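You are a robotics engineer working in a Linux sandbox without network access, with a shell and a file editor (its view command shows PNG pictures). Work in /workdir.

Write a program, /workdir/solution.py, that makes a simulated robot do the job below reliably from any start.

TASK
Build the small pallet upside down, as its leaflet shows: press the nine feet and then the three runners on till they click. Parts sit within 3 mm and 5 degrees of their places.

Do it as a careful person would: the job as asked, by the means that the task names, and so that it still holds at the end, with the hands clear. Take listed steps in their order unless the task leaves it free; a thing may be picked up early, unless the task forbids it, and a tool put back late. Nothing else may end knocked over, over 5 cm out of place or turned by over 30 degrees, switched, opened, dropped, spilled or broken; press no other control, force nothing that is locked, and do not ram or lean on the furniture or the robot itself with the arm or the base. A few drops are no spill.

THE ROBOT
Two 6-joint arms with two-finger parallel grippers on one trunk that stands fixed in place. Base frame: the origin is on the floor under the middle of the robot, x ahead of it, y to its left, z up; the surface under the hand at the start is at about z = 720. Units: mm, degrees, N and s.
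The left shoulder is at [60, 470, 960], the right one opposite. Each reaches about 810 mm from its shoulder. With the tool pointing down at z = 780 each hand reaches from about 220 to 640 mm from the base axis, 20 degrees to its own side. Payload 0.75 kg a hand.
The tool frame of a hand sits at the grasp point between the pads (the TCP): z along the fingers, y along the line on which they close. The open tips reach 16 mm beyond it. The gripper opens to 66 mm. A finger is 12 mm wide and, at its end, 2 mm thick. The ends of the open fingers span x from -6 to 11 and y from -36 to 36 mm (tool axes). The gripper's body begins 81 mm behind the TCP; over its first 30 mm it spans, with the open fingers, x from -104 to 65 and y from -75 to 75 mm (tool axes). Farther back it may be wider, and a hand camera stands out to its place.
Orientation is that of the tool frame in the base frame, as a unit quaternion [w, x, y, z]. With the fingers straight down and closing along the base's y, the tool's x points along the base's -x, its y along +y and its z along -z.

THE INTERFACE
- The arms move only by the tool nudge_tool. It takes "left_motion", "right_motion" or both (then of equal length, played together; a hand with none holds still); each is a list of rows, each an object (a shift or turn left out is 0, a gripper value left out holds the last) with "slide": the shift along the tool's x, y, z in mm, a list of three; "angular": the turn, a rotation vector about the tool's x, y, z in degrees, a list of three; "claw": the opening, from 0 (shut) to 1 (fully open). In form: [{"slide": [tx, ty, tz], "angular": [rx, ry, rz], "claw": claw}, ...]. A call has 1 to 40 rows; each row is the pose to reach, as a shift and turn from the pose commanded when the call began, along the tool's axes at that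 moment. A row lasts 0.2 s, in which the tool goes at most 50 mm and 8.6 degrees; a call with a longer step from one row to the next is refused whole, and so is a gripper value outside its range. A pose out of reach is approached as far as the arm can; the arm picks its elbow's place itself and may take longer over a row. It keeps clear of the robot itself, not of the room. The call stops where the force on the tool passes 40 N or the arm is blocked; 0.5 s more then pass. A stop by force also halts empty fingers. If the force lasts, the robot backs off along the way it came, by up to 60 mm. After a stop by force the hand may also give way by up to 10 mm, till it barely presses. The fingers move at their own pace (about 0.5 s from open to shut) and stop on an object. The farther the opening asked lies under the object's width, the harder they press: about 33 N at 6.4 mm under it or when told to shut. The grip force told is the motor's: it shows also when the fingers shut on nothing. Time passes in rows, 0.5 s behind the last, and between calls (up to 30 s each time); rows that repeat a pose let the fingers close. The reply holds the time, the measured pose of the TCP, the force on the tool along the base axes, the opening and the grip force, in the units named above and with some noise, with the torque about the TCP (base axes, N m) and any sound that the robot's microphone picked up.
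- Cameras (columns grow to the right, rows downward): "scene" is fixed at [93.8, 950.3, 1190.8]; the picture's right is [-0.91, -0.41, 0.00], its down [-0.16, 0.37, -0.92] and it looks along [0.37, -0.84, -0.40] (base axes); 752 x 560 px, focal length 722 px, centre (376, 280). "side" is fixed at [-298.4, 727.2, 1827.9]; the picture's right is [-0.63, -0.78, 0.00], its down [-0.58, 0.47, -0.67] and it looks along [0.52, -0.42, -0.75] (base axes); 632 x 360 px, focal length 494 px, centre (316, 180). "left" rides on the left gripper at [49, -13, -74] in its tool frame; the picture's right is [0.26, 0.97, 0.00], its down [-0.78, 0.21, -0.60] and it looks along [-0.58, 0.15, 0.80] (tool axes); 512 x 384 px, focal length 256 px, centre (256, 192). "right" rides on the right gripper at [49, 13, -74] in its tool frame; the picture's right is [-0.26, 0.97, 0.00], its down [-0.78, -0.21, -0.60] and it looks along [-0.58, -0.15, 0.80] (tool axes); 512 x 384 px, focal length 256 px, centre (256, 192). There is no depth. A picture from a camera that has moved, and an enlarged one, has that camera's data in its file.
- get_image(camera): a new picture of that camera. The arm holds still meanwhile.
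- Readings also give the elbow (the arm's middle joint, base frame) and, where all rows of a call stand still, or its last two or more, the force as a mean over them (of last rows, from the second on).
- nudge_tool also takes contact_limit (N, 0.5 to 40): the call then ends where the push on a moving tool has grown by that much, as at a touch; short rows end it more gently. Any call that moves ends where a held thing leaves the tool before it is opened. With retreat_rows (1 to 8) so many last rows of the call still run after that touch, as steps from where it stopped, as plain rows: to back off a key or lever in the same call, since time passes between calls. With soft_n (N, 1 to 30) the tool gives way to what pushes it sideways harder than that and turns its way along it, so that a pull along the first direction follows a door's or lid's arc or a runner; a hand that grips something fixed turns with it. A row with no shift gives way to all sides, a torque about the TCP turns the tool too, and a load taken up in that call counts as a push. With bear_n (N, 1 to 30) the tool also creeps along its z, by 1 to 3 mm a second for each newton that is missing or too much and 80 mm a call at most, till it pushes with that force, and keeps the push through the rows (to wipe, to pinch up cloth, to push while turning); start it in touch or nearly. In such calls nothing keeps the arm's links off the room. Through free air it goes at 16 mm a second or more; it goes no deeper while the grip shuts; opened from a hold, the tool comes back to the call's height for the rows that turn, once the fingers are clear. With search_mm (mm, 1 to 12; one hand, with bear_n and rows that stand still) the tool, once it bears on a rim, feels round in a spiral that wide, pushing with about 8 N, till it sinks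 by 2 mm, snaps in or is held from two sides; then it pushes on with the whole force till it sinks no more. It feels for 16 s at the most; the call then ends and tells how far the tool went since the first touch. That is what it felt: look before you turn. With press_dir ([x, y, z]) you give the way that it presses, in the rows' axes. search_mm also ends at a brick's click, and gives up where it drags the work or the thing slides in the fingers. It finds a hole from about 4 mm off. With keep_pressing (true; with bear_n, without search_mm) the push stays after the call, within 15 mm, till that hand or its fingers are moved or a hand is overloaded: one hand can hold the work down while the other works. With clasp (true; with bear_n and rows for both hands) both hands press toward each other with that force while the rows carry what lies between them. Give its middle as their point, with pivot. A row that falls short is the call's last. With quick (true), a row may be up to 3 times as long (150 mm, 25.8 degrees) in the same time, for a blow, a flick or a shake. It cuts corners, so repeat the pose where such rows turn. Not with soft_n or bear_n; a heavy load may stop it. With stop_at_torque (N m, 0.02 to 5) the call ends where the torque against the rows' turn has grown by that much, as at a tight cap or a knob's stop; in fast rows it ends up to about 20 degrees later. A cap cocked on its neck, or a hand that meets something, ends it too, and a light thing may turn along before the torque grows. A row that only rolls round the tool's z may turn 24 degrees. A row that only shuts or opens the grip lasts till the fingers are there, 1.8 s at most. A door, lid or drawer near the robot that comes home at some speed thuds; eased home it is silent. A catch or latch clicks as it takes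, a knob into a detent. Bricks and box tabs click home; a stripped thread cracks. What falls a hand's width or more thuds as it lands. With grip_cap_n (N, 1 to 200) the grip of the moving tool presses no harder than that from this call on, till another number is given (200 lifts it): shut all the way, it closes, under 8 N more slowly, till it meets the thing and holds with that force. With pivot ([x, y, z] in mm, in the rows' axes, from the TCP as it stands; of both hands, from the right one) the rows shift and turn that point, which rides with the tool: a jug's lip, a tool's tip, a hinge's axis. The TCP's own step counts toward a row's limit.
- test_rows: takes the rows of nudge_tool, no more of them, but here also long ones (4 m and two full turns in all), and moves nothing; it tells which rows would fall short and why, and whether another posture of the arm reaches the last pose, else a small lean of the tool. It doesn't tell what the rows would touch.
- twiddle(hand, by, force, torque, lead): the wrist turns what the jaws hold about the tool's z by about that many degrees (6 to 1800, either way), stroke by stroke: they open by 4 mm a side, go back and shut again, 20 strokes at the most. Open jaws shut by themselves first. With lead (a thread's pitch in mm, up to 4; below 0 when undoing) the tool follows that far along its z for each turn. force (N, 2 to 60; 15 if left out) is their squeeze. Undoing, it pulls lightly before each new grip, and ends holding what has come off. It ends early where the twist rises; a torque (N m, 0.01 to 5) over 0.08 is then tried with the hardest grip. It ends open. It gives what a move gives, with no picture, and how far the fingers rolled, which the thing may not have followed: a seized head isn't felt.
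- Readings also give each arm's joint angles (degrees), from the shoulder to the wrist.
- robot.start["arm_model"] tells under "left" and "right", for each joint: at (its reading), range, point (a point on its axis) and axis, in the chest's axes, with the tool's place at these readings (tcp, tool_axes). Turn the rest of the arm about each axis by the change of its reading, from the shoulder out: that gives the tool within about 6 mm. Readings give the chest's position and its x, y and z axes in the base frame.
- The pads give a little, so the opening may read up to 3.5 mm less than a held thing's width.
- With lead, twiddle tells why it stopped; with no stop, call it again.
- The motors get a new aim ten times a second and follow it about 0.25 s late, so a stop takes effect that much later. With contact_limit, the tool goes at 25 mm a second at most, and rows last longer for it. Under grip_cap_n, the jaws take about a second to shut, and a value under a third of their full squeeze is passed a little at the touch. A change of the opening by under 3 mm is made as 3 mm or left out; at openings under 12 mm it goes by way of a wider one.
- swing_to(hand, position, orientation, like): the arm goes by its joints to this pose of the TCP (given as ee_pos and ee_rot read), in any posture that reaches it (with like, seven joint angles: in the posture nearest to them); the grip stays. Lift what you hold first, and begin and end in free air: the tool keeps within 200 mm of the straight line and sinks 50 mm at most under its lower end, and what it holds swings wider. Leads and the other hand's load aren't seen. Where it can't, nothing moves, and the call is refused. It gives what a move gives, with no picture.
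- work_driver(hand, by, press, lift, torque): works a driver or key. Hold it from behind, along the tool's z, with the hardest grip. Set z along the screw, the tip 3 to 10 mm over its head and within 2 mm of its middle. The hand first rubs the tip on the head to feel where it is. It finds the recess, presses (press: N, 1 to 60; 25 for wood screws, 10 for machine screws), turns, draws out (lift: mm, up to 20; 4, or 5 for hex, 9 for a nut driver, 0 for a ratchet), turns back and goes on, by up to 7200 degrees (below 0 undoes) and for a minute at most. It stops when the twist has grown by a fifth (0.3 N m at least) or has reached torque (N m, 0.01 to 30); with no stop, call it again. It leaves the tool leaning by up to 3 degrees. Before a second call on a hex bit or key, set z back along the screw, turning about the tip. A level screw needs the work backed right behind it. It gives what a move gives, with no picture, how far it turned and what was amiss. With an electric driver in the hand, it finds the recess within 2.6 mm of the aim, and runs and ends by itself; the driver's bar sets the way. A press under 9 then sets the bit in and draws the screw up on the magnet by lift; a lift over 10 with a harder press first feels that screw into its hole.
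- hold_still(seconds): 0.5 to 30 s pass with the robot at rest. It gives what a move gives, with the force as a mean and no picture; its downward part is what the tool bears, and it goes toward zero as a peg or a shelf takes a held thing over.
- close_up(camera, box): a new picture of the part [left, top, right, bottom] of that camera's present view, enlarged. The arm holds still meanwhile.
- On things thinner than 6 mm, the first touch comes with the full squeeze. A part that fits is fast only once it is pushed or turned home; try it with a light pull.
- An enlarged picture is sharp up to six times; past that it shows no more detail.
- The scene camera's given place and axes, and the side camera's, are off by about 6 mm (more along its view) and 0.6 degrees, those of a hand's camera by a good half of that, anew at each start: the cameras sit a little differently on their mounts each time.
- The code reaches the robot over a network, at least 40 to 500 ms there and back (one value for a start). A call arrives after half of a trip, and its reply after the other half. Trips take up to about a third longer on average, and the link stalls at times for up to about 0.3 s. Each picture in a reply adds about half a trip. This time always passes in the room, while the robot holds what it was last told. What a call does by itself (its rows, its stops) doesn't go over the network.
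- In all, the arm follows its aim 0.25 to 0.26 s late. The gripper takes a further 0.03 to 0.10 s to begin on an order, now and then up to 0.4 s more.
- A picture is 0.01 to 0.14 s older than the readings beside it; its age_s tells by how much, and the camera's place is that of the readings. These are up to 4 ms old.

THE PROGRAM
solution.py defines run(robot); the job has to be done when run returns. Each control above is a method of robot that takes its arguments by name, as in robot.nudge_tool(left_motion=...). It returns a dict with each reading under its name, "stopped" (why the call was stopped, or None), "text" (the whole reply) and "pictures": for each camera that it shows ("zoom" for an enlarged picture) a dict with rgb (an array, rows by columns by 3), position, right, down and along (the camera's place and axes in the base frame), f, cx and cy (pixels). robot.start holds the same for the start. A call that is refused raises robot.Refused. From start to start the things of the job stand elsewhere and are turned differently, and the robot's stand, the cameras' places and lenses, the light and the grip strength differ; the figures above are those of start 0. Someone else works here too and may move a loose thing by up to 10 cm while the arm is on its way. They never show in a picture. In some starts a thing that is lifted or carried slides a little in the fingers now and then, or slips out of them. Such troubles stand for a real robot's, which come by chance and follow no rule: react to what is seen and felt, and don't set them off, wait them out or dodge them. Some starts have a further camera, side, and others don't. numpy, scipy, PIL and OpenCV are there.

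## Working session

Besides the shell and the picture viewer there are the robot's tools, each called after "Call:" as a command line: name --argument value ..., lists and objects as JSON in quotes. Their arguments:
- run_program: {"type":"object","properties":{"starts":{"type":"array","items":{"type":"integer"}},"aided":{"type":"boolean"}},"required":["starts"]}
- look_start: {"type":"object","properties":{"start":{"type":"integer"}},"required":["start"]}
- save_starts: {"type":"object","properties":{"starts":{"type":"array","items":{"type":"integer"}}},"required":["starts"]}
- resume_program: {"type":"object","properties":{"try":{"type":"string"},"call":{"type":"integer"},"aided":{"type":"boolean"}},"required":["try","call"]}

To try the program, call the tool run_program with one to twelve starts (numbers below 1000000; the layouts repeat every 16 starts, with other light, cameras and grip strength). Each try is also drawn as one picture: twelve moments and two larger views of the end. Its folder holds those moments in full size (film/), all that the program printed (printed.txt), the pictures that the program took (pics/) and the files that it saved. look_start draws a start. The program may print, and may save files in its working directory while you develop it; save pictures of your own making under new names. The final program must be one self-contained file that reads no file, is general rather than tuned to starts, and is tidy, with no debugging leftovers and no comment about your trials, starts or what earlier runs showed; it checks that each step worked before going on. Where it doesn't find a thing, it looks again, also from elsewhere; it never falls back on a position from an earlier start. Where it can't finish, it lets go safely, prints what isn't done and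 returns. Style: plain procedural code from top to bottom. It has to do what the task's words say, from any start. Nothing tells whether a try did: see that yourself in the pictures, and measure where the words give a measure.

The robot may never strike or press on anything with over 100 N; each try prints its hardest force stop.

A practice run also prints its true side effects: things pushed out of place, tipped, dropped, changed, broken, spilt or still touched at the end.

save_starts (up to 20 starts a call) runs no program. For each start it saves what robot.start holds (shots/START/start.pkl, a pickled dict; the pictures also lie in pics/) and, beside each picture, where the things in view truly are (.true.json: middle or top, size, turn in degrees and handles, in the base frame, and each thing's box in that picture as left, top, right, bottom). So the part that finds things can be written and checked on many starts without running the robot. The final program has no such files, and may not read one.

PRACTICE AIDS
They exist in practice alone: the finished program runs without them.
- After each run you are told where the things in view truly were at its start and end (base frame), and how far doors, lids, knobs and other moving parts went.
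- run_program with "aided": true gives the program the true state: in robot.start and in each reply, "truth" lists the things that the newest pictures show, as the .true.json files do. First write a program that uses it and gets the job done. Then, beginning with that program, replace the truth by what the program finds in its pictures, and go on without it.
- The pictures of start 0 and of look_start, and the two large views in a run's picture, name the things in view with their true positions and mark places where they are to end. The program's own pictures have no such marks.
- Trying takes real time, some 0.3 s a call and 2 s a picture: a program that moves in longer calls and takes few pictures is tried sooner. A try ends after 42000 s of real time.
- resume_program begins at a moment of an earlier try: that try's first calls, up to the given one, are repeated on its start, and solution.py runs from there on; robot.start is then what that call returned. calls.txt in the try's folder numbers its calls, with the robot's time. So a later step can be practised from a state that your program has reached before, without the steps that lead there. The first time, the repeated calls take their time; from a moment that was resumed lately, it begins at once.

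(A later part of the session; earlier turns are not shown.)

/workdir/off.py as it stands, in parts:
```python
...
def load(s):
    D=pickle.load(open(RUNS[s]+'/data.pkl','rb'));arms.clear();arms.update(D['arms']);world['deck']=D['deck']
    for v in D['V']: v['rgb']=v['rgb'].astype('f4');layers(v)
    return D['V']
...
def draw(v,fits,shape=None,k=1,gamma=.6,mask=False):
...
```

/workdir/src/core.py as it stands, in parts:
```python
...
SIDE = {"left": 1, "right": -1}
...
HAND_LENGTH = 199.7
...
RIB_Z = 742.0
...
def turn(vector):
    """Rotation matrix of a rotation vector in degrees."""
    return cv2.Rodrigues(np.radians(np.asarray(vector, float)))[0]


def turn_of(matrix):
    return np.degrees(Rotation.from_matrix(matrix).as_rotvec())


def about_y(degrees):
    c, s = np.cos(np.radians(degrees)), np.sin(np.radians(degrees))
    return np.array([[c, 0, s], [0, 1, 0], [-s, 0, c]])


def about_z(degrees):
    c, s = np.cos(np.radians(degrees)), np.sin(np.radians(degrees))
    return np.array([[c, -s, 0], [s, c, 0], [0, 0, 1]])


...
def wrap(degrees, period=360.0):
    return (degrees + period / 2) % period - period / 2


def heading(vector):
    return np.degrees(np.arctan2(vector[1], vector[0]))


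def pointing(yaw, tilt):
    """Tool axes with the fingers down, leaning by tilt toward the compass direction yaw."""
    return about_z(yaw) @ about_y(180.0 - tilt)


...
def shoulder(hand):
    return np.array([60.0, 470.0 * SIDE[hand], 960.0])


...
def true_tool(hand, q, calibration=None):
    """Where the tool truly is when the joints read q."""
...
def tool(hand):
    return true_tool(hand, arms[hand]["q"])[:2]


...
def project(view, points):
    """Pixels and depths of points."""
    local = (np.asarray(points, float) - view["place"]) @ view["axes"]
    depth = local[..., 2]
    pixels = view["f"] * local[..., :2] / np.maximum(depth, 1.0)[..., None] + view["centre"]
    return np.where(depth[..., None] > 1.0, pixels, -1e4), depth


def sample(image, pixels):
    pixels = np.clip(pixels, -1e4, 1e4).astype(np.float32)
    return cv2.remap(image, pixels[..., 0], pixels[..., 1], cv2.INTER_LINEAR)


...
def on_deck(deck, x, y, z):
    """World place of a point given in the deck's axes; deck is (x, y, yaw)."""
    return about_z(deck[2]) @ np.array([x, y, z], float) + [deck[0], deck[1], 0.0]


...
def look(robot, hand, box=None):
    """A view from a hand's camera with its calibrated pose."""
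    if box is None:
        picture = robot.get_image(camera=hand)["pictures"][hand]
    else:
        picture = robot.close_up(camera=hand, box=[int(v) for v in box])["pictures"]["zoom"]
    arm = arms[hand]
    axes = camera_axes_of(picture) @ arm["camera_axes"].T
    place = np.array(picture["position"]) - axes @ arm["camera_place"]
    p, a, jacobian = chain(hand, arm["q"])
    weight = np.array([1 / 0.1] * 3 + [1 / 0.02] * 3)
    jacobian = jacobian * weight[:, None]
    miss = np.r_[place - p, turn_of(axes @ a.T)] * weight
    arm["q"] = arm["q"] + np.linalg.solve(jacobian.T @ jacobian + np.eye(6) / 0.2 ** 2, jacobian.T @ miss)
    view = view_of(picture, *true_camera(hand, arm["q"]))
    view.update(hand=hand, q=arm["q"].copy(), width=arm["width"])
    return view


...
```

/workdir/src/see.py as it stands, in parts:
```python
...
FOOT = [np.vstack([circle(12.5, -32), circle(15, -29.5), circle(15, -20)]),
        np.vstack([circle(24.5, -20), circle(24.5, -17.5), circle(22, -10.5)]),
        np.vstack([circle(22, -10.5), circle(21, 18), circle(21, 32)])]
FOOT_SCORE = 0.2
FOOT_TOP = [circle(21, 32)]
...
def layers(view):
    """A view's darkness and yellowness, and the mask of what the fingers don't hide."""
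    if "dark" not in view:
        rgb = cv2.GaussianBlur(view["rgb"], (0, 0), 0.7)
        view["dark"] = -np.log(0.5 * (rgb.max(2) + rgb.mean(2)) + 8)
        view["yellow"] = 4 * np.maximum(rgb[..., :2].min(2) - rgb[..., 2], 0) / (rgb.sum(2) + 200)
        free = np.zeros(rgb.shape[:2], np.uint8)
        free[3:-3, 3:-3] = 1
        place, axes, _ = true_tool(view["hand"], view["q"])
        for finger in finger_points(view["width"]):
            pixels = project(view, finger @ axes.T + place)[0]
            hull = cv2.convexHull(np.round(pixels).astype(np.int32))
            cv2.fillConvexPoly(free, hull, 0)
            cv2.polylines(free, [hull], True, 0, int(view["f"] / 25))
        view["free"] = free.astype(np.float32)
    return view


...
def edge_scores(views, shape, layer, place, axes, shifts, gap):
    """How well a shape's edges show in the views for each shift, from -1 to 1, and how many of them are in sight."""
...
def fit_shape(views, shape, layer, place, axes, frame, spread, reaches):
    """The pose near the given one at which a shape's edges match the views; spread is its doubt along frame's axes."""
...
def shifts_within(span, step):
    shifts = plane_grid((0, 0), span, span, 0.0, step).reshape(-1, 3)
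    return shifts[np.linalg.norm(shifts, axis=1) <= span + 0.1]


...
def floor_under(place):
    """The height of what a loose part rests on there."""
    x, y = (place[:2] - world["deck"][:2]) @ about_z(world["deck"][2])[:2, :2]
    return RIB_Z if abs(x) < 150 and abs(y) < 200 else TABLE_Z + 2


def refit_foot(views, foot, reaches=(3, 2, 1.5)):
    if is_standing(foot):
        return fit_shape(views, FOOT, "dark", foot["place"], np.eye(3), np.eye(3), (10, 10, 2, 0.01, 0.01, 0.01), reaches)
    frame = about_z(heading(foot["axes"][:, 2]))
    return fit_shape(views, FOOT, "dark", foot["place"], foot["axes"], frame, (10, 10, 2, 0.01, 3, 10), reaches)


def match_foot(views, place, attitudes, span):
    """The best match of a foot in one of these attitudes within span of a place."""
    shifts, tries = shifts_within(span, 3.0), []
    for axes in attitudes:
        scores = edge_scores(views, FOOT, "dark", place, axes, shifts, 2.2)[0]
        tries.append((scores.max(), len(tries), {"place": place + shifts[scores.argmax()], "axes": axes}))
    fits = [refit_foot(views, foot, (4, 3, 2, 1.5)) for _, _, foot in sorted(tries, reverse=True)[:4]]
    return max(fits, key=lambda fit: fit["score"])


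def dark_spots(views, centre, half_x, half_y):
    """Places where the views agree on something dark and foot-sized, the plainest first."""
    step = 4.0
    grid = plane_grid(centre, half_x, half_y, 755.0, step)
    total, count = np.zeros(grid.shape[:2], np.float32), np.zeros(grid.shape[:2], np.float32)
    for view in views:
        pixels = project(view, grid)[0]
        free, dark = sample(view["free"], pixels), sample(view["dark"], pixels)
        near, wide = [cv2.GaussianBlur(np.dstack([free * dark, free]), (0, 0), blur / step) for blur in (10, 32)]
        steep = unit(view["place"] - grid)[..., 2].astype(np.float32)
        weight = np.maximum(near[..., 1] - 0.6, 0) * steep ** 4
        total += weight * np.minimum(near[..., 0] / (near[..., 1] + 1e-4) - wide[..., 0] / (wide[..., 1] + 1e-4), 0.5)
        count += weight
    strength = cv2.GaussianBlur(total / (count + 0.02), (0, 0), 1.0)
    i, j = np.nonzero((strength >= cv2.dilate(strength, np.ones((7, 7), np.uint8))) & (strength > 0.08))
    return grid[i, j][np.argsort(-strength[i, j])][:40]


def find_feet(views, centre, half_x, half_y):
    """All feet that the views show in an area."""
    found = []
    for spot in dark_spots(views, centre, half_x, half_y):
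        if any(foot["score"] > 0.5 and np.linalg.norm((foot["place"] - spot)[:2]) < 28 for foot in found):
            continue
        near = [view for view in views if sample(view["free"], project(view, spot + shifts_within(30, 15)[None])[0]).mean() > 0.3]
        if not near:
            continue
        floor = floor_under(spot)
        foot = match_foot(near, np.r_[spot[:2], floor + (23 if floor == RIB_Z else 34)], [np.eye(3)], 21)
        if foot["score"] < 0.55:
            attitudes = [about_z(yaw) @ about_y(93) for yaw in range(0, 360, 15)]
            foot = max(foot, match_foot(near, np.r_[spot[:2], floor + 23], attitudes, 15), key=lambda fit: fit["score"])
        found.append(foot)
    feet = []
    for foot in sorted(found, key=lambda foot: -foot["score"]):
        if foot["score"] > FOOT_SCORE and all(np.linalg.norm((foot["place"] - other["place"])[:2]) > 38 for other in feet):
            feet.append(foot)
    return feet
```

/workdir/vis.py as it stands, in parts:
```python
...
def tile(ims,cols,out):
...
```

```bash
cd /workdir && cat src/exp3.py && cat off.py t2.py t3.py vis.py
```

```text
STIFFNESS = np.array([43.0, 265.0, 227.0, 10.4, 37.0, 10.4])
LOG=[]
_send=send
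def send(robot,hand,poses,claw=None,**o):
    r=_send(robot,hand,poses,claw,**o)
    a=arms[hand]
    qc=solve_joints(lambda x:chain(hand,x),a['q'],*a['aim'],damping=1e-4)
    LOG.append(dict(hand=hand,q=a['q'].copy(),qc=qc,F=r[hand+'_wrist_force'],T=r[hand+'_wrist_torque'],stopped=r['stopped']))
    if extra(r): print('   >>',extra(r))
    return r
def pushing(hand,q,force):
    torque=np.degrees(chain(hand,q)[2][:3].T@force)/1000
    return np.degrees(torque/STIFFNESS)
def press(robot,h,t,R,forces=(6,12,17,22,27,32),snaps=1):
    a=arms[h]
    qs=joint_path(h,[(t,R)])[-1]
    heard=0
    for f in forces:
        aim=qs+a['bias']+pushing(h,qs,-f*UP)
        r=send(robot,h,[chain(h,aim)[:2]]*2)
        print('  press',f,err(h,t,R),r[h+'_wrist_force'],r[h+'_wrist_torque'])
        heard+=r['text'].count('snap')
        if heard>=snaps or r['stopped']: break
    a['lead'][:]=0
    r=send(robot,h,[chain(h,a['q']+a['bias']*0)[:2]]*2);print('  relax',err(h,t,R),r[h+'_wrist_force'])
    return r
def opened(robot,h,claw=1):
    return send(robot,h,[arms[h]['aim']]*2,claw=claw)
def truth(robot,name):
    r=robot.get_image(camera='scene');return things(r,name)
def brief(ts): return [(t['centre'],t['yaw'],t['tilt']) for t in ts]
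def tilt_for(h,p,least=10):
    for t in range(least,60):
        if reach_of(h,p,pointing(heading(p-shoulder(h)),t))<588: return t
    return 99
def rise(robot,h,z=880):
    p,R=tool(h)
    move(robot,h,[(np.r_[p[:2],max(z,p[2])],R)],learn=False)
def approach(robot,h,t,R,steps,claw=None):
    p,R0=tool(h)
    move(robot,h,[(np.r_[p[:2],max(p[2],885)],R0),(np.r_[t[:2],max(885,t[2]+steps[0]+25)],R),(t+[0,0,steps[0]],R)],claw=claw)
    for z in steps[1:]:
        move(robot,h,[(t+[0,0,z],R)],pace=15)
    print('  approach',err(h,t+[0,0,steps[-1]],R))
def pick(robot,h,g,R,claw=1):
    approach(robot,h,g,R,(55,40,0),claw)
    r=opened(robot,h,0);print('  shut',err(h,g,R),r[h+'_grip_width'])
    return tool(h)
def run(robot):
  try:
    set_up(robot)
    dk=things(robot.start,'pallet deck')[0]
    world['deck']=np.array(dk['centre'][:2]+[dk['yaw']+90])
    park(robot,'right');calibrate(robot,'left');park(robot,'left');calibrate(robot,'right');park(robot,'right')
    for k,roll in enumerate((0,90)):
        p=np.array([400,300,850.]);move(robot,'left',[(p,pointing(20-roll,0))]);scene_zoom(robot,f'grip{k}',p+[0,0,80],140);print('grip',tool('left'))
    feet=sorted([np.array(t['centre']) for t in things(robot.start,'pallet foot') if t['tilt']==0],key=lambda c:c[0]+.1*c[1])
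    for n,(sx,sy) in enumerate(SOCKETS):
        dk=truth(robot,'pallet deck')[0];deck=np.array(dk['centre'][:2]+[dk['yaw']+90]);print('SOCKET',sx,sy,'deck',deck)
        s=on_deck(deck,sx,sy,734);f=np.r_[feet[n][:2],724];h='left'
        if tilt_for(h,s+[0,0,46])>42:
            c=min([on_deck(deck,-59.15,y,730) for y in (-105,-63,63,105)],key=lambda c:abs(c[1]))
            tilt=tilt_for(h,c+[0,0,46])
            tp,tR=pick(robot,h,f+[0,0,46],pointing(heading(f-shoulder(h)),tilt));fi=tR.T@(f-tp);fi[1]=0
            R=pointing(heading(c-shoulder(h)),tilt);t=c-R@fi
            approach(robot,h,t,R,(35,25,18,6,-1))
            opened(robot,h);rise(robot,h);park(robot,h)
            ts=[x for x in truth(robot,'pallet foot') if np.hypot(*(x['centre'][:2]-c[:2]))<40];print('  relay',c,brief(ts))
            f=np.array(ts[0]['centre'])-[0,0,32] if ts else c;h='right'
        tilt=max(tilt_for(h,s+[0,0,46],15 if sx>0 else 10),tilt_for(h,f+[0,0,46]));print('  hand',h,'tilt',tilt)
        tp,tR=pick(robot,h,f+[0,0,46],pointing(heading(f-shoulder(h)),tilt));fi=tR.T@(f-tp);fi[1]=0
        R=pointing(heading(s-shoulder(h)),tilt);t=s-R@fi
        approach(robot,h,t,R,(37,28,20))
        save(f'f{n}_over',look(robot,h),deck=deck)
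        move(robot,h,[(t+[0,0,2],R)],pace=10,learn=False);print('  in',err(h,t,R))
        press(robot,h,t,R)
        opened(robot,h);print('  open',err(h,t,R));rise(robot,h)
        if h=='right' or sy==COLUMN_Y and False: park(robot,h)
        print('  ->',s,brief([x for x in truth(robot,'pallet foot') if np.hypot(*(x['centre'][:2]-s[:2]))<40]))
    park(robot,'left')
    rs=sorted(truth(robot,'pallet runner'),key=lambda t:-t['centre'][1])
    for n,sy in enumerate((-COLUMN_Y,0,COLUMN_Y)):
        dk=truth(robot,'pallet deck')[0];deck=np.array(dk['centre'][:2]+[dk['yaw']+90]);print('RUNNER',sy,'deck',deck,rs[n])
        s=on_deck(deck,0,sy,812);h='right';top=np.r_[rs[n]['centre'][:2],750];yaw=wrap(rs[n]['yaw']+90,180)
        off=0;tilt=15
        if reach_of(h,s,pointing(deck[2],25))>590:
            c=min([on_deck(deck,0,y,756) for y in (-105,-63,63,105)],key=lambda c:abs(c[1]))
            off=-40;tilt=20
            tp,tR=pick(robot,h,top+about_z(yaw)@[off,0,-1],pointing(yaw,tilt),.9);fi=tR.T@(top-tp);fi[1]=0
            R=pointing(deck[2],tilt);t=c-R@fi
            approach(robot,h,t,R,(80,35,25,18,6,-1));save(f'r{n}_relay',look(robot,h));print(brief(truth(robot,'pallet runner')));scene_zoom(robot,f'r{n}_relay_scene',c,170)
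            opened(robot,h,.9);rise(robot,h);park(robot,h)
            ts=[x for x in truth(robot,'pallet runner') if np.hypot(*(x['centre'][:2]-c[:2]))<40];print('  relay',c,brief(ts))
            top=np.array(ts[0]['centre'])+[0,0,13];yaw=wrap(ts[0]['yaw']+90,180);h='left'
        tp,tR=pick(robot,h,top+about_z(yaw)@[off,0,-1],pointing(yaw,tilt),.9);fi=tR.T@(top-tp);fi[1]=0
        R=pointing(deck[2],tilt);t=s-R@fi
        approach(robot,h,t,R,(37,28,20))
        save(f'r{n}_over',look(robot,h),deck=deck);print(brief(truth(robot,'pallet runner')));scene_zoom(robot,f'r{n}_over_scene',s,170)
        move(robot,h,[(t+[0,0,2],R)],pace=10,learn=False);print('  in',err(h,t,R))
        press(robot,h,t,R,snaps=3)
        opened(robot,h,.9);print('  open',err(h,t,R));rise(robot,h,900);scene_zoom(robot,f'r{n}_done_scene',s,170);park(robot,h)
        print('  ->',s,brief(truth(robot,'pallet runner')))
  finally:
    pickle.dump(LOG,open('log.pkl','wb'))
import pickle,sys,glob,time
exec(open('src/core.py').read()+open('src/see.py').read())
from vis import tile
np.set_printoptions(precision=2,suppress=True,linewidth=170)
RUNS={int(r.split('start')[1]):r for r in sorted(glob.glob('runs/01[01]_start*'))}
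def load(s):
    D=pickle.load(open(RUNS[s]+'/data.pkl','rb'));arms.clear();arms.update(D['arms']);world['deck']=D['deck']
    for v in D['V']: v['rgb']=v['rgb'].astype('f4');layers(v)
    return D['V']
def feet_truth(v):
    out=[]
    for t in v['truth']:
        if t['name']=='pallet foot' and all(np.linalg.norm(t['w']-o['w'])>45 for o in out): out.append(t)
    return out
def draw(v,fits,shape=None,k=1,gamma=.6,mask=False):
    im=(255*(v['rgb']/255.)**gamma).astype('u1')
    if mask: im[...,0]=np.where(v['free']>0,im[...,0],im[...,0]//2+60)
    im=cv2.resize(im,None,fx=k,fy=k,interpolation=cv2.INTER_CUBIC)
    for f in fits:
        p,n,_=edge_marks(v,shape or FOOT,f['place'],f['axes'])
        for u in project(v,p)[0]:
            if abs(u).max()<2000: cv2.circle(im,tuple(np.round((u+.5)*k-.5).astype(int).tolist()),1 if k>1 else 0,(255,255,0) if not shape else (255,0,0),-1)
    return im
exec(open('off.py').read())
ims=[];LY={}
for s in RUNS:
    V=load(s);t0=time.time();d=world['deck']
    F=find_feet(V[:6],d[:2]+[50,370],300,250);T=feet_truth(V[0]);line=[];false=[];got=set()
    for f in F:
        k=int(np.argmin([np.linalg.norm(f['place']-t['w']) for t in T]));e=np.linalg.norm(f['place']-T[k]['w'])
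        if e<12 and is_standing(f)==(T[k]['tilt']==0):
            got.add(k)
            if is_standing(f): line.append(f"{f['score']:.2f}")
            else: line.append(f"[L {f['place'].round(0)} peg {heading(-f['axes'][:,2]):.0f} b{bearing('left',f['place']):.0f} {f['score']:.2f} e{e:.0f}]")
        else: false.append(f"{'S' if is_standing(f) else 'L'}{f['place'][:2].round(0)}{f['score']:.2f}/{f['count']:.0f}")
    print(s,f'{time.time()-t0:.1f}s',*line,'MISSED',[T[k]['centre'] for k in range(len(T)) if k not in got],'FALSE',*false[:3])
    LY[s]=F
pickle.dump(LY,open('found.pkl','wb'))
exec(open('off.py').read())
LY=pickle.load(open('found.pkl','rb'));ims=[]
for s,idx in ((10,(1,2,3,5)),(9,(0,1,2,3)),(5,(2,3,5,4)),(12,(0,1,3,4))):
    V=load(s);d=world['deck'];sp=dark_spots(V[:6],d[:2]+[50,370],300,250)
    for i in idx:
        im=draw(V[i],[f for f in LY[s] if f['score']>.4])
        for u in project(V[i],sp)[0]:
            if abs(u).max()<2000: cv2.circle(im,tuple(np.round(u).astype(int).tolist()),3,(255,0,0),-1)
        ims.append(im[:300,60:480])
tile(ims,4,'v/a.png')
import numpy as np, cv2, pickle
from scipy.spatial.transform import Rotation as Rot
from PIL import Image
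np.set_printoptions(precision=2,suppress=True,linewidth=170)
def camR(c): 
    M=np.array([c['right'],c['down'],c['along']]).T
    u,_,vt=np.linalg.svd(M); return u@vt
def proj(c,P,R=None,t=None):
    R=camR(c) if R is None else R; t=np.array(c['position']) if t is None else t
    Q=(np.asarray(P,float)-t)@R
    return np.stack([c['f']*Q[...,0]/Q[...,2]+c['cx']-.5,c['f']*Q[...,1]/Q[...,2]+c['cy']-.5],-1),Q[...,2]
def rect(c,x0,x1,y0,y1,z,res=1.,R=None,t=None,img=None):
    xs=np.arange(x1,x0,-res);ys=np.arange(y1,y0,-res)
    X,Y=np.meshgrid(xs,ys,indexing='ij')
    uv,d=proj(c,np.stack([X,Y,np.full_like(X,z)],-1),R,t)
    uv[d<1]=-100
    return cv2.remap(c['rgb'] if img is None else img,uv[...,0].astype('f4'),uv[...,1].astype('f4'),cv2.INTER_LINEAR)
def tile(ims,cols,out):
    h=max(i.shape[0] for i in ims);w=max(i.shape[1] for i in ims)
    rows=(len(ims)+cols-1)//cols
    M=np.zeros((rows*h,cols*w,3),np.uint8)
    for k,i in enumerate(ims):
        if i.ndim==2: i=np.dstack([i]*3)
        M[(k//cols)*h:(k//cols)*h+i.shape[0],(k%cols)*w:(k%cols)*w+i.shape[1]]=i
    Image.fromarray(M).save(out)
```

```bash
cd /workdir && python - <<'EOF'
s=open('src/see.py').read()
i=s.index('def match_foot'); j=s.index('def dark_spots')
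s=s[:i]+'''def is_grey(views, place):
    """Whether the views show something dark and without colour at a place."""
    shares = []
    for view in views:
        pixels = project(view, place + shifts_within(10, 5)[None])[0]
        free = sample(view["free"], pixels) > 0.99
        rgb = sample(view["rgb"], pixels)[free]
        if len(rgb):
            shares.append(np.mean(np.ptp(rgb, axis=1) < 12 + 0.35 * rgb.max(1)))
    return bool(shares) and np.median(shares) > 0.7


def match_foot(views, place, attitudes, span, taken=()):
    """The best match of a foot in one of these attitudes within span of a place, and off the taken places."""
    shifts, tries = shifts_within(span, 3.0), []
    for other in taken:
        shifts = shifts[np.linalg.norm((place + shifts - other)[:, :2], axis=1) > 38]
    if not len(shifts):
        return {"place": place, "axes": attitudes[0], "score": 0.0, "count": 0}
    for axes in attitudes:
        scores = edge_scores(views, FOOT, "dark", place, axes, shifts, 2.2)[0]
        tries.append((scores.max(), len(tries), {"place": place + shifts[scores.argmax()], "axes": axes}))
    fits = [refit_foot(views, foot, (4, 3, 2, 1.5)) for _, _, foot in sorted(tries, reverse=True)[:4]]
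    best = max(fits, key=lambda fit: fit["score"])
    return best if is_grey(views, best["place"]) else dict(best, score=0.0)


'''+s[j:]
i=s.index('def find_feet')
s=s[:i]+'''def find_feet(views, centre, half_x, half_y):
    """All feet that the views show in an area."""
    spots, feet = dark_spots(views, centre, half_x, half_y), []
    lying = [about_z(yaw) @ about_y(93) for yaw in range(0, 360, 15)]
    for attitudes, least in (([np.eye(3)], SURE_SCORE), (lying, FOOT_SCORE), ([np.eye(3)], FOOT_SCORE)):
        found = []
        for spot in spots:
            near = [view for view in views if sample(view["free"], project(view, spot + shifts_within(30, 15)[None])[0]).mean() > 0.3]
            height = 34 if attitudes is not lying and floor_under(spot) < RIB_Z else 23
            if near:
                found.append(match_foot(near, np.r_[spot[:2], floor_under(spot) + height], attitudes, 30,
                                        [foot["place"] for foot in feet]))
        for foot in sorted(found, key=lambda foot: -foot["score"]):
            if foot["score"] > least and all(np.linalg.norm((foot["place"] - other["place"])[:2]) > 38 for other in feet):
                feet.append(foot)
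    return feet
'''
s=s.replace("FOOT_SCORE = 0.2","FOOT_SCORE = 0.3\nSURE_SCORE = 0.6")
open('src/see.py','w').write(s)
EOF
timeout 570 python t2.py
```

```text
1 5.6s 0.84 0.81 0.80 0.79 0.79 0.75 0.70 [L [268. 513. 743.] peg 92 b12 0.90 e4] [L [600. 420. 744.] peg -115 b-5 0.85 e3] MISSED [] FALSE L[193. 289.]0.51/37 L[205. 252.]0.38/57 L[682. 242.]0.32/227
12 7.5s 0.86 0.85 0.83 0.82 0.82 0.80 0.80 [L [702. 198. 743.] peg 63 b-23 0.90 e3] [L [566. 340. 747.] peg -138 b-14 0.72 e2] MISSED [] FALSE L[266. 321.]0.49/104 L[250. 413.]0.48/44 L[254. 484.]0.41/45
0 6.9s 0.83 0.82 0.79 0.78 0.78 0.78 0.75 0.74 [L [619. 448. 744.] peg -26 b-2 0.93 e2] MISSED [] FALSE L[202. 358.]0.42/111 L[677. 297.]0.38/180 L[712. 200.]0.36/143
10 7.4s 0.87 0.82 0.80 0.80 0.78 0.77 0.77 0.70 [L [722. 364. 743.] peg 40 b-9 0.87 e4] MISSED [] FALSE L[825. 108.]0.48/144 L[290. 416.]0.42/74 L[291. 311.]0.42/103
11 7.4s 0.85 0.82 0.82 0.81 0.80 0.79 0.78 [L [647. 293. 744.] peg -47 b-17 0.86 e2] [L [584. 398. 747.] peg 8 b-8 0.78 e2] MISSED [] FALSE L[190. 154.]0.38/61 L[737. 134.]0.38/215 L[260. 174.]0.37/89
14 5.8s 0.83 0.82 0.81 0.80 0.76 0.76 0.75 0.74 [L [597. 361. 742.] peg 137 b-11 0.92 e2] MISSED [] FALSE L[190. 402.]0.52/60 L[192. 461.]0.51/65 L[157. 227.]0.41/47
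15 4.6s 0.81 0.81 0.80 0.77 0.76 0.75 0.74 [L [653. 366. 743.] peg -121 b-10 0.91 e4] [L [587. 499. 749.] peg -118 b3 0.66 e4] MISSED [] FALSE L[396. 735.]0.46/68 L[250. 474.]0.44/70 L[247. 372.]0.43/36
4 5.4s 0.86 0.84 0.84 0.83 0.82 0.80 0.79 0.70 [L [631. 344. 744.] peg 31 b-12 0.94 e1] MISSED [] FALSE L[202. 467.]0.53/64 L[202. 403.]0.51/59 L[202. 282.]0.41/56
5 5.5s 0.83 0.82 0.78 0.78 0.77 0.75 0.64 [L [605. 375. 743.] peg 99 b-10 0.87 e1] [L [519. 487. 747.] peg -13 b2 0.81 e1] MISSED [] FALSE L[204. 474.]0.52/56 L[209. 411.]0.47/54 L[185. 223.]0.44/41
6 5.8s 0.83 0.82 0.82 0.81 0.77 0.76 0.73 0.73 [L [654. 337. 744.] peg 66 b-13 0.93 e2] MISSED [] FALSE L[212. 192.]0.48/40 L[358. 672.]0.44/103 L[401. 295.]0.35/123
7 6.6s 0.84 0.81 0.81 0.80 0.79 0.78 0.76 [L [650. 368. 744.] peg 3 b-10 0.91 e2] [L [311. 530. 744.] peg 45 b13 0.90 e2] MISSED [] FALSE L[250. 361.]0.44/40 L[256. 467.]0.43/70 L[413. 716.]0.39/68
9 6.5s 0.85 0.84 0.83 0.80 0.79 0.79 0.79 0.78 [L [658. 456. 744.] peg -115 b-1 0.89 e3] MISSED [] FALSE L[249. 454.]0.43/91 L[248. 413.]0.40/60 L[392. 748.]0.40/68
```

```bash
cd /workdir && cat > lay.py <<'EOF'
import json,glob
exec(open('src/core.py').read())
np.set_printoptions(precision=0,suppress=True,linewidth=170)
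LAY={}
for s in range(16):
    T=[]
    for f in glob.glob(f'shots/{s}/pics/*.true.json'):
        j=json.load(open(f)); j=j if isinstance(j,list) else j.get('things',j)
        for t in j:
            if all(t['name']!=o['name'] or np.linalg.norm(np.array(t['centre'])-o['centre'])>3 for o in T): T.append(t)
    LAY[s]=T
if __name__=='__main__':
  for s,T in LAY.items():
    d=[t for t in T if t['name']=='pallet deck'][0];deck=np.array(d['centre'][:2]+[wrap(d['yaw']+90,180)])
    def reach(h,p,tilt): return np.linalg.norm(p-HAND_LENGTH*pointing(deck[2],tilt)[:,2]-shoulder(h))
    lane=min((-105,-63,63,105),key=lambda y:max(reach(h,on_deck(deck,-50,y,756),25) for h in SIDE))
    print(s,deck,'lane',lane,[int(reach(h,on_deck(deck,-50,lane,756),25)) for h in SIDE],'cols L', [int(reach('left',on_deck(deck,0,y,812),25)) for y in (168,0,-168)],'R',[int(reach('right',on_deck(deck,0,y,812),25)) for y in (168,0,-168)],'runners',[(t['centre'][:2],wrap(t['yaw']+90,180)) for t in T if t['name']=='pallet runner'])
  print(set(t['name'] for T in LAY.values() for t in T))
  print([t for t in LAY[0] if 'foot' not in t['name']])
EOF
python lay.py
```

```text
0 [406.  80.   0.] lane -63 [500, 531] cols L [344, 470, 617] R [764, 609, 464] runners [([451.0, -205.0], 0.0), ([451.0, -283.0], 0.0), ([451.0, -361.0], 0.0)]
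1 [456.  75.  -2.] lane -63 [522, 552] cols L [390, 501, 638] R [783, 631, 488] runners [([440.0, -197.0], -1.0), ([438.0, -275.0], -1.0), ([436.0, -353.0], -1.0)]
2 [420.  74.  -1.] lane -63 [509, 533] cols L [360, 482, 625] R [766, 612, 466] runners [([430.0, -206.0], 9.0), ([442.0, -283.0], 9.0), ([454.0, -360.0], 9.0)]
3 [445. 130.   0.] lane -105 [511, 555] cols L [347, 455, 591] R [825, 671, 527] runners [([452.0, -170.0], -13.0), ([435.0, -246.0], -13.0), ([417.0, -322.0], -13.0)]
4 [446.  75.   2.] lane -63 [528, 541] cols L [376, 500, 644] R [769, 621, 485] runners [([448.0, -208.0], 10.0), ([463.0, -284.0], 10.0), ([477.0, -361.0], 10.0)]
5 [445.  80.   0.] lane -63 [518, 548] cols L [375, 493, 634] R [779, 627, 487] runners [([425.0, -202.0], -1.0), ([423.0, -280.0], -1.0), ([421.0, -358.0], -1.0)]
6 [476.  26.  -3.] lane -63 [572, 521] cols L [436, 551, 688] R [750, 601, 464] runners [([426.0, -256.0], 1.0), ([428.0, -334.0], 1.0), ([430.0, -411.0], 1.0)]
7 [489.  76.  -2.] lane -63 [539, 569] cols L [416, 522, 654] R [798, 649, 510] runners [([487.0, -200.0], 2.0), ([490.0, -278.0], 2.0), ([492.0, -356.0], 2.0)]
8 [445.  80.   0.] lane -63 [518, 548] cols L [375, 493, 634] R [779, 627, 487] runners [([443.0, -187.0], 2.0), ([446.0, -265.0], 2.0), ([449.0, -343.0], 2.0)]
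9 [482. 125.   1.] lane -105 [537, 567] cols L [380, 484, 617] R [832, 683, 546] runners [([459.0, -148.0], 4.0), ([465.0, -226.0], 4.0), ([471.0, -304.0], 4.0)]
10 [514. -26.  -1.] lane 63 [537, 602] cols L [496, 618, 757] R [718, 579, 461] runners [([556.0, -318.0], -11.0), ([541.0, -394.0], -11.0), ([526.0, -471.0], -11.0)]
11 [466. -23.   1.] lane 63 [510, 575] cols L [457, 590, 738] R [692, 550, 428] runners [([507.0, -295.0], 8.0), ([518.0, -373.0], 8.0), ([528.0, -450.0], 8.0)]
12 [492. -32.   0.] lane 63 [530, 583] cols L [483, 611, 755] R [699, 560, 441] runners [([458.0, -303.0], 0.0), ([458.0, -381.0], 0.0), ([458.0, -459.0], 0.0)]
13 [452.  77.   1.] lane -63 [526, 547] cols L [381, 501, 643] R [776, 627, 489] runners [([470.0, -214.0], -13.0), ([453.0, -290.0], -13.0), ([435.0, -366.0], -13.0)]
14 [445.  80.   0.] lane -63 [518, 548] cols L [375, 493, 634] R [779, 627, 487] runners [([408.0, -178.0], 0.0), ([408.0, -256.0], 0.0), ([408.0, -334.0], 0.0)]
15 [497.  80.   0.] lane -63 [545, 573] cols L [417, 526, 660] R [800, 654, 520] runners [([468.0, -211.0], 1.0), ([469.0, -289.0], 1.0), ([470.0, -367.0], 1.0)]
{'barcode reader', 'pallet deck', 'runner tray', 'pallet foot', 'barcode reader clear key', 'pallet runner', 'foot tray', 'pallet leaflet'}
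[{'name': 'pallet deck', 'centre': [406.0, 80.0, 733.0], 'size': [400.0, 300.0, 26.0], 'yaw': -90.0, 'tilt': 0, 'foot_top_z': [720.0, 746.0], 'box': [275, 128, 422, 256]}, {'name': 'pallet runner', 'centre': [451.0, -205.0, 737.0], 'size': [48.0, 288.0, 26.0], 'yaw': -90.0, 'tilt': 0, 'foot_top_z': [724.0, 750.0], 'box': [364, 108, 433, 162]}, {'name': 'pallet runner', 'centre': [451.0, -283.0, 737.0], 'size': [48.0, 288.0, 26.0], 'yaw': -90.0, 'tilt': 0, 'foot_top_z': [724.0, 750.0], 'box': [386, 99, 450, 150]}, {'name': 'pallet runner', 'centre': [451.0, -361.0, 737.0], 'size': [48.0, 288.0, 26.0], 'yaw': -90.0, 'tilt': 0, 'foot_top_z': [724.0, 750.0], 'box': [397, 91, 466, 140]}, {'name': 'runner tray', 'centre': [451.0, -283.0, 724.0], 'size': [225.0, 310.0, 9.0], 'yaw': -90.0, 'tilt': 0, 'foot_top_z': [720.0, 729.0], 'box': [358, 94, 471, 169]}, {'name': 'pallet leaflet', 'centre': [738.0, 166.0, 853.0], 'size': [420.0, 193.0, 265.0], 'yaw': -85.0, 'tilt': 0, 'foot_top_z': [720.0, 985.0], 'box': [168, 36, 319, 190]}]
```

```bash
cd /workdir && sed -i 's/^FOOT_SCORE = 0.3/FOOT_SCORE = 0.55/; s/^SURE_SCORE = 0.6/SURE_SCORE = 0.62/' src/see.py && ls runs/008_start8/*.pkl && cat > t4.py <<'EOF'
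exec(open('off.py').read())
ims=[]
for n in ['f0_over','f2_over','f4_over','f6_over','r0_over','r1_relay']:
    v=pickle.load(open(f'runs/008_start8/{n}.pkl','rb'));print(n,list(v.keys()))
    ims.append((255*(v['rgb']/255.)**.6).astype('u1'))
tile(ims,3,'v/a.png')
EOF
python t4.py
```

```text
runs/008_start8/f0_over.pkl
runs/008_start8/f1_over.pkl
runs/008_start8/f2_over.pkl
runs/008_start8/f3_over.pkl
runs/008_start8/f4_over.pkl
runs/008_start8/f5_over.pkl
runs/008_start8/f6_over.pkl
runs/008_start8/f7_over.pkl
runs/008_start8/f8_over.pkl
runs/008_start8/grip0.pkl
runs/008_start8/grip1.pkl
runs/008_start8/log.pkl
runs/008_start8/r0_done_scene.pkl
runs/008_start8/r0_over.pkl
runs/008_start8/r0_over_scene.pkl
runs/008_start8/r1_done_scene.pkl
runs/008_start8/r1_over.pkl
runs/008_start8/r1_over_scene.pkl
runs/008_start8/r1_relay.pkl
runs/008_start8/r1_relay_scene.pkl
runs/008_start8/r2_done_scene.pkl
runs/008_start8/r2_over.pkl
runs/008_start8/r2_over_scene.pkl
runs/008_start8/r2_relay.pkl
runs/008_start8/r2_relay_scene.pkl
f0_over ['place', 'axes', 'f', 'centre', 'hand', 'q', 'width', 'rgb', 'deck', 'tool']
f2_over ['place', 'axes', 'f', 'centre', 'hand', 'q', 'width', 'rgb', 'deck', 'tool']
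f4_over ['place', 'axes', 'f', 'centre', 'hand', 'q', 'width', 'rgb', 'deck', 'tool']
f6_over ['place', 'axes', 'f', 'centre', 'hand', 'q', 'width', 'rgb', 'deck', 'tool']
r0_over ['place', 'axes', 'f', 'centre', 'hand', 'q', 'width', 'rgb', 'deck', 'tool']
r1_relay ['place', 'axes', 'f', 'centre', 'hand', 'q', 'width', 'rgb', 'tool']
```

View /workdir/v/a.png

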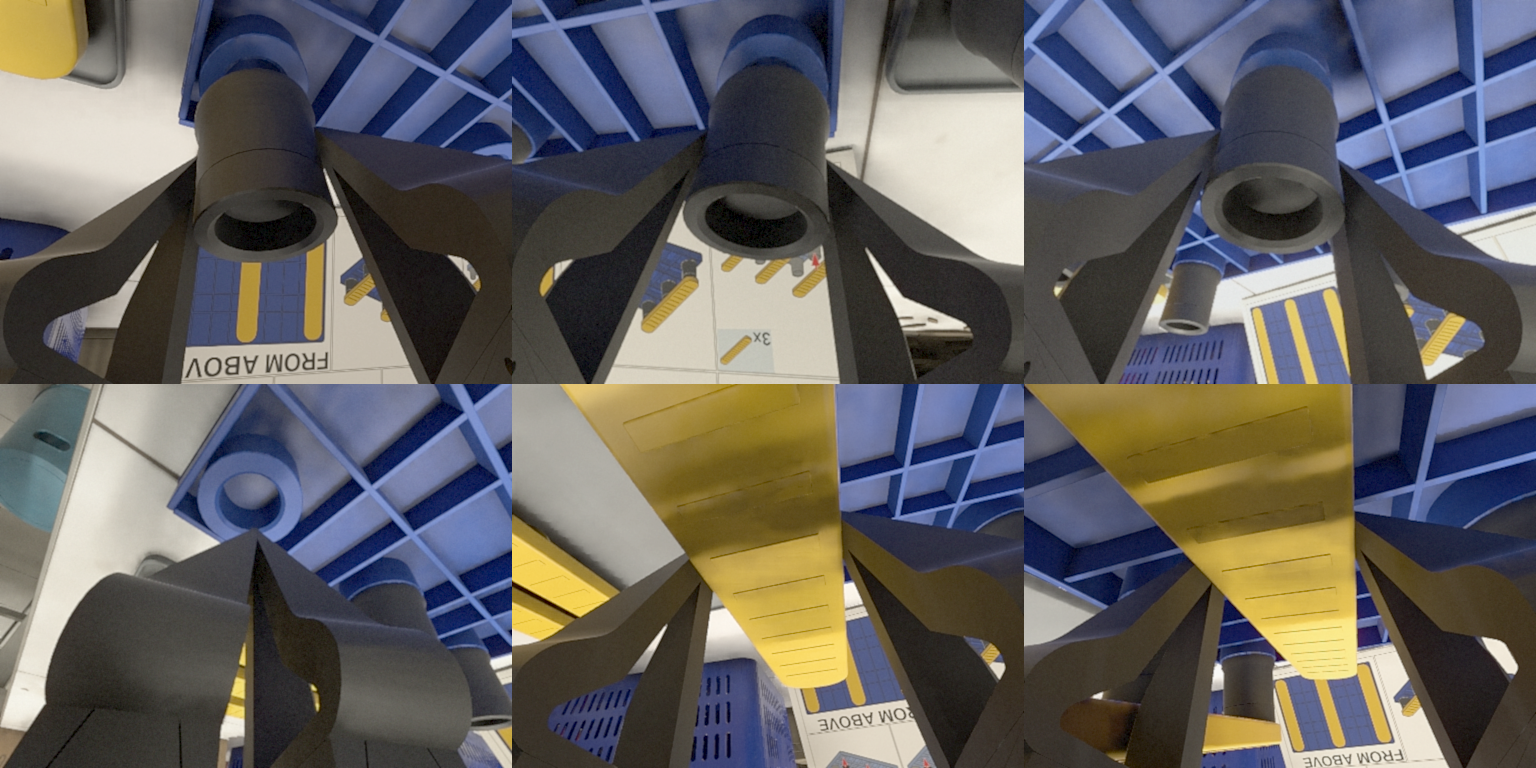

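```bash
cd /workdir && python - <<'EOF'
s=open('src/see.py').read()
s=s.replace('place, axes, _ = true_tool(view["hand"], view["q"])','place, axes = view["tool"]')
open('src/see.py','w').write(s)
s=open('src/core.py').read()
s=s.replace('view.update(hand=hand, q=arm["q"].copy(), width=arm["width"])','view.update(q=arm["q"].copy(), tool=tool(hand), width=arm["width"])')
open('src/core.py','w').write(s)
s=open('off.py').read()
s=s.replace("v['rgb']=v['rgb'].astype('f4');layers(v)","v['rgb']=v['rgb'].astype('f4');v['tool']=true_tool(v['hand'],v['q'])[:2];layers(v)")
open('off.py','w').write(s)
EOF
cat > t4.py <<'EOF'
exec(open('off.py').read())
ims=[];rng=np.random.default_rng(0)
for n in [0,1,2,3,4,5,7,8]:
    v=pickle.load(open(f'runs/008_start8/f{n}_over.pkl','rb'));v['rgb']=v['rgb'].astype('f4');layers(v)
    p,R=v['tool'];fr=about_z(heading(R[:,1])-90)
    out=[]
    for k in range(4):
        d=(rng.uniform(-1,1,3)*[4,0,4] if k else np.zeros(3));a=rng.uniform(-6,6) if k else 0
        f=fit_shape([v],FOOT,'dark',p+[0,0,-14]+fr@d,turn(fr@[0,a,0]),fr,(8,2,8,2,10,.01),(6,5,4,3,2,1.5,1))
        out.append(np.r_[fr.T@(f['place']-32*f['axes'][:,2]-p),fr.T@turn_of(f['axes']),f['score']][[0,1,2,3,4,6]])
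        if k==0: ims.append(draw(v,[f],k=2)[:600,250:800])
    print(n,*out)
tile(ims,4,'v/a.png')
EOF
python t4.py
```

```text
0 [ -4.3   -1.03 -46.85   0.13   5.26   0.39] [  0.48  -1.28 -46.96  -1.61  -6.47   0.45] [ -4.3   -1.04 -46.89   0.     5.45   0.39] [  1.41  -0.85 -41.25  -1.33 -10.45   0.41]
1 [ -0.36   1.08 -44.36   1.62  -1.05   0.53] [ -0.34   1.13 -44.35   1.66  -1.09   0.53] [ -0.33   1.14 -44.38   1.66  -1.06   0.53] [ -0.39   1.09 -44.35   1.63  -1.05   0.53]
2 [ -5.57   1.79 -43.49   1.94   3.6    0.71] [ -7.86   1.95 -42.42   0.47   7.56   0.63] [ -5.28   1.53 -43.63   1.79   3.5    0.69] [ -5.52   1.7  -43.51   1.88   3.57   0.7 ]
3 [  6.07   0.83 -47.43   0.98 -10.57   0.5 ] [  2.9    0.44 -47.19   0.27   1.62   0.56] [  6.1    0.99 -47.45   1.26 -10.62   0.51] [ -0.33  -1.1  -46.09   0.1   -8.3    0.31]
4 [ -2.59   0.2  -47.18   0.31  -0.77   0.65] [ -2.6    0.23 -47.17   0.35  -0.78   0.66] [ -2.55   0.17 -47.2    0.27  -0.79   0.65] [ -2.57   0.21 -47.21   0.31  -0.78   0.66]
5 [ -0.91   0.07 -49.32  -0.2    3.3    0.67] [ -0.91   0.08 -49.33  -0.19   3.32   0.67] [ -0.93   0.09 -49.33  -0.18   3.35   0.67] [ -0.92   0.07 -49.32  -0.2    3.33   0.67]
7 [ -0.64   0.32 -44.87   0.29  -1.17   0.61] [ -0.65   0.36 -44.88   0.33  -1.14   0.61] [ -0.55   0.32 -44.9    0.27  -1.24   0.61] [ -0.66   0.31 -44.85   0.3   -1.14   0.6 ]
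8 [ -1.49   2.35 -45.56   0.37   3.39   0.28] [ -2.31   2.46 -45.11  -0.13   3.57   0.24] [ -2.21   2.6  -45.15   0.6    3.5    0.28] [ -2.69   2.7  -44.69  -0.1    3.52   0.26]
```

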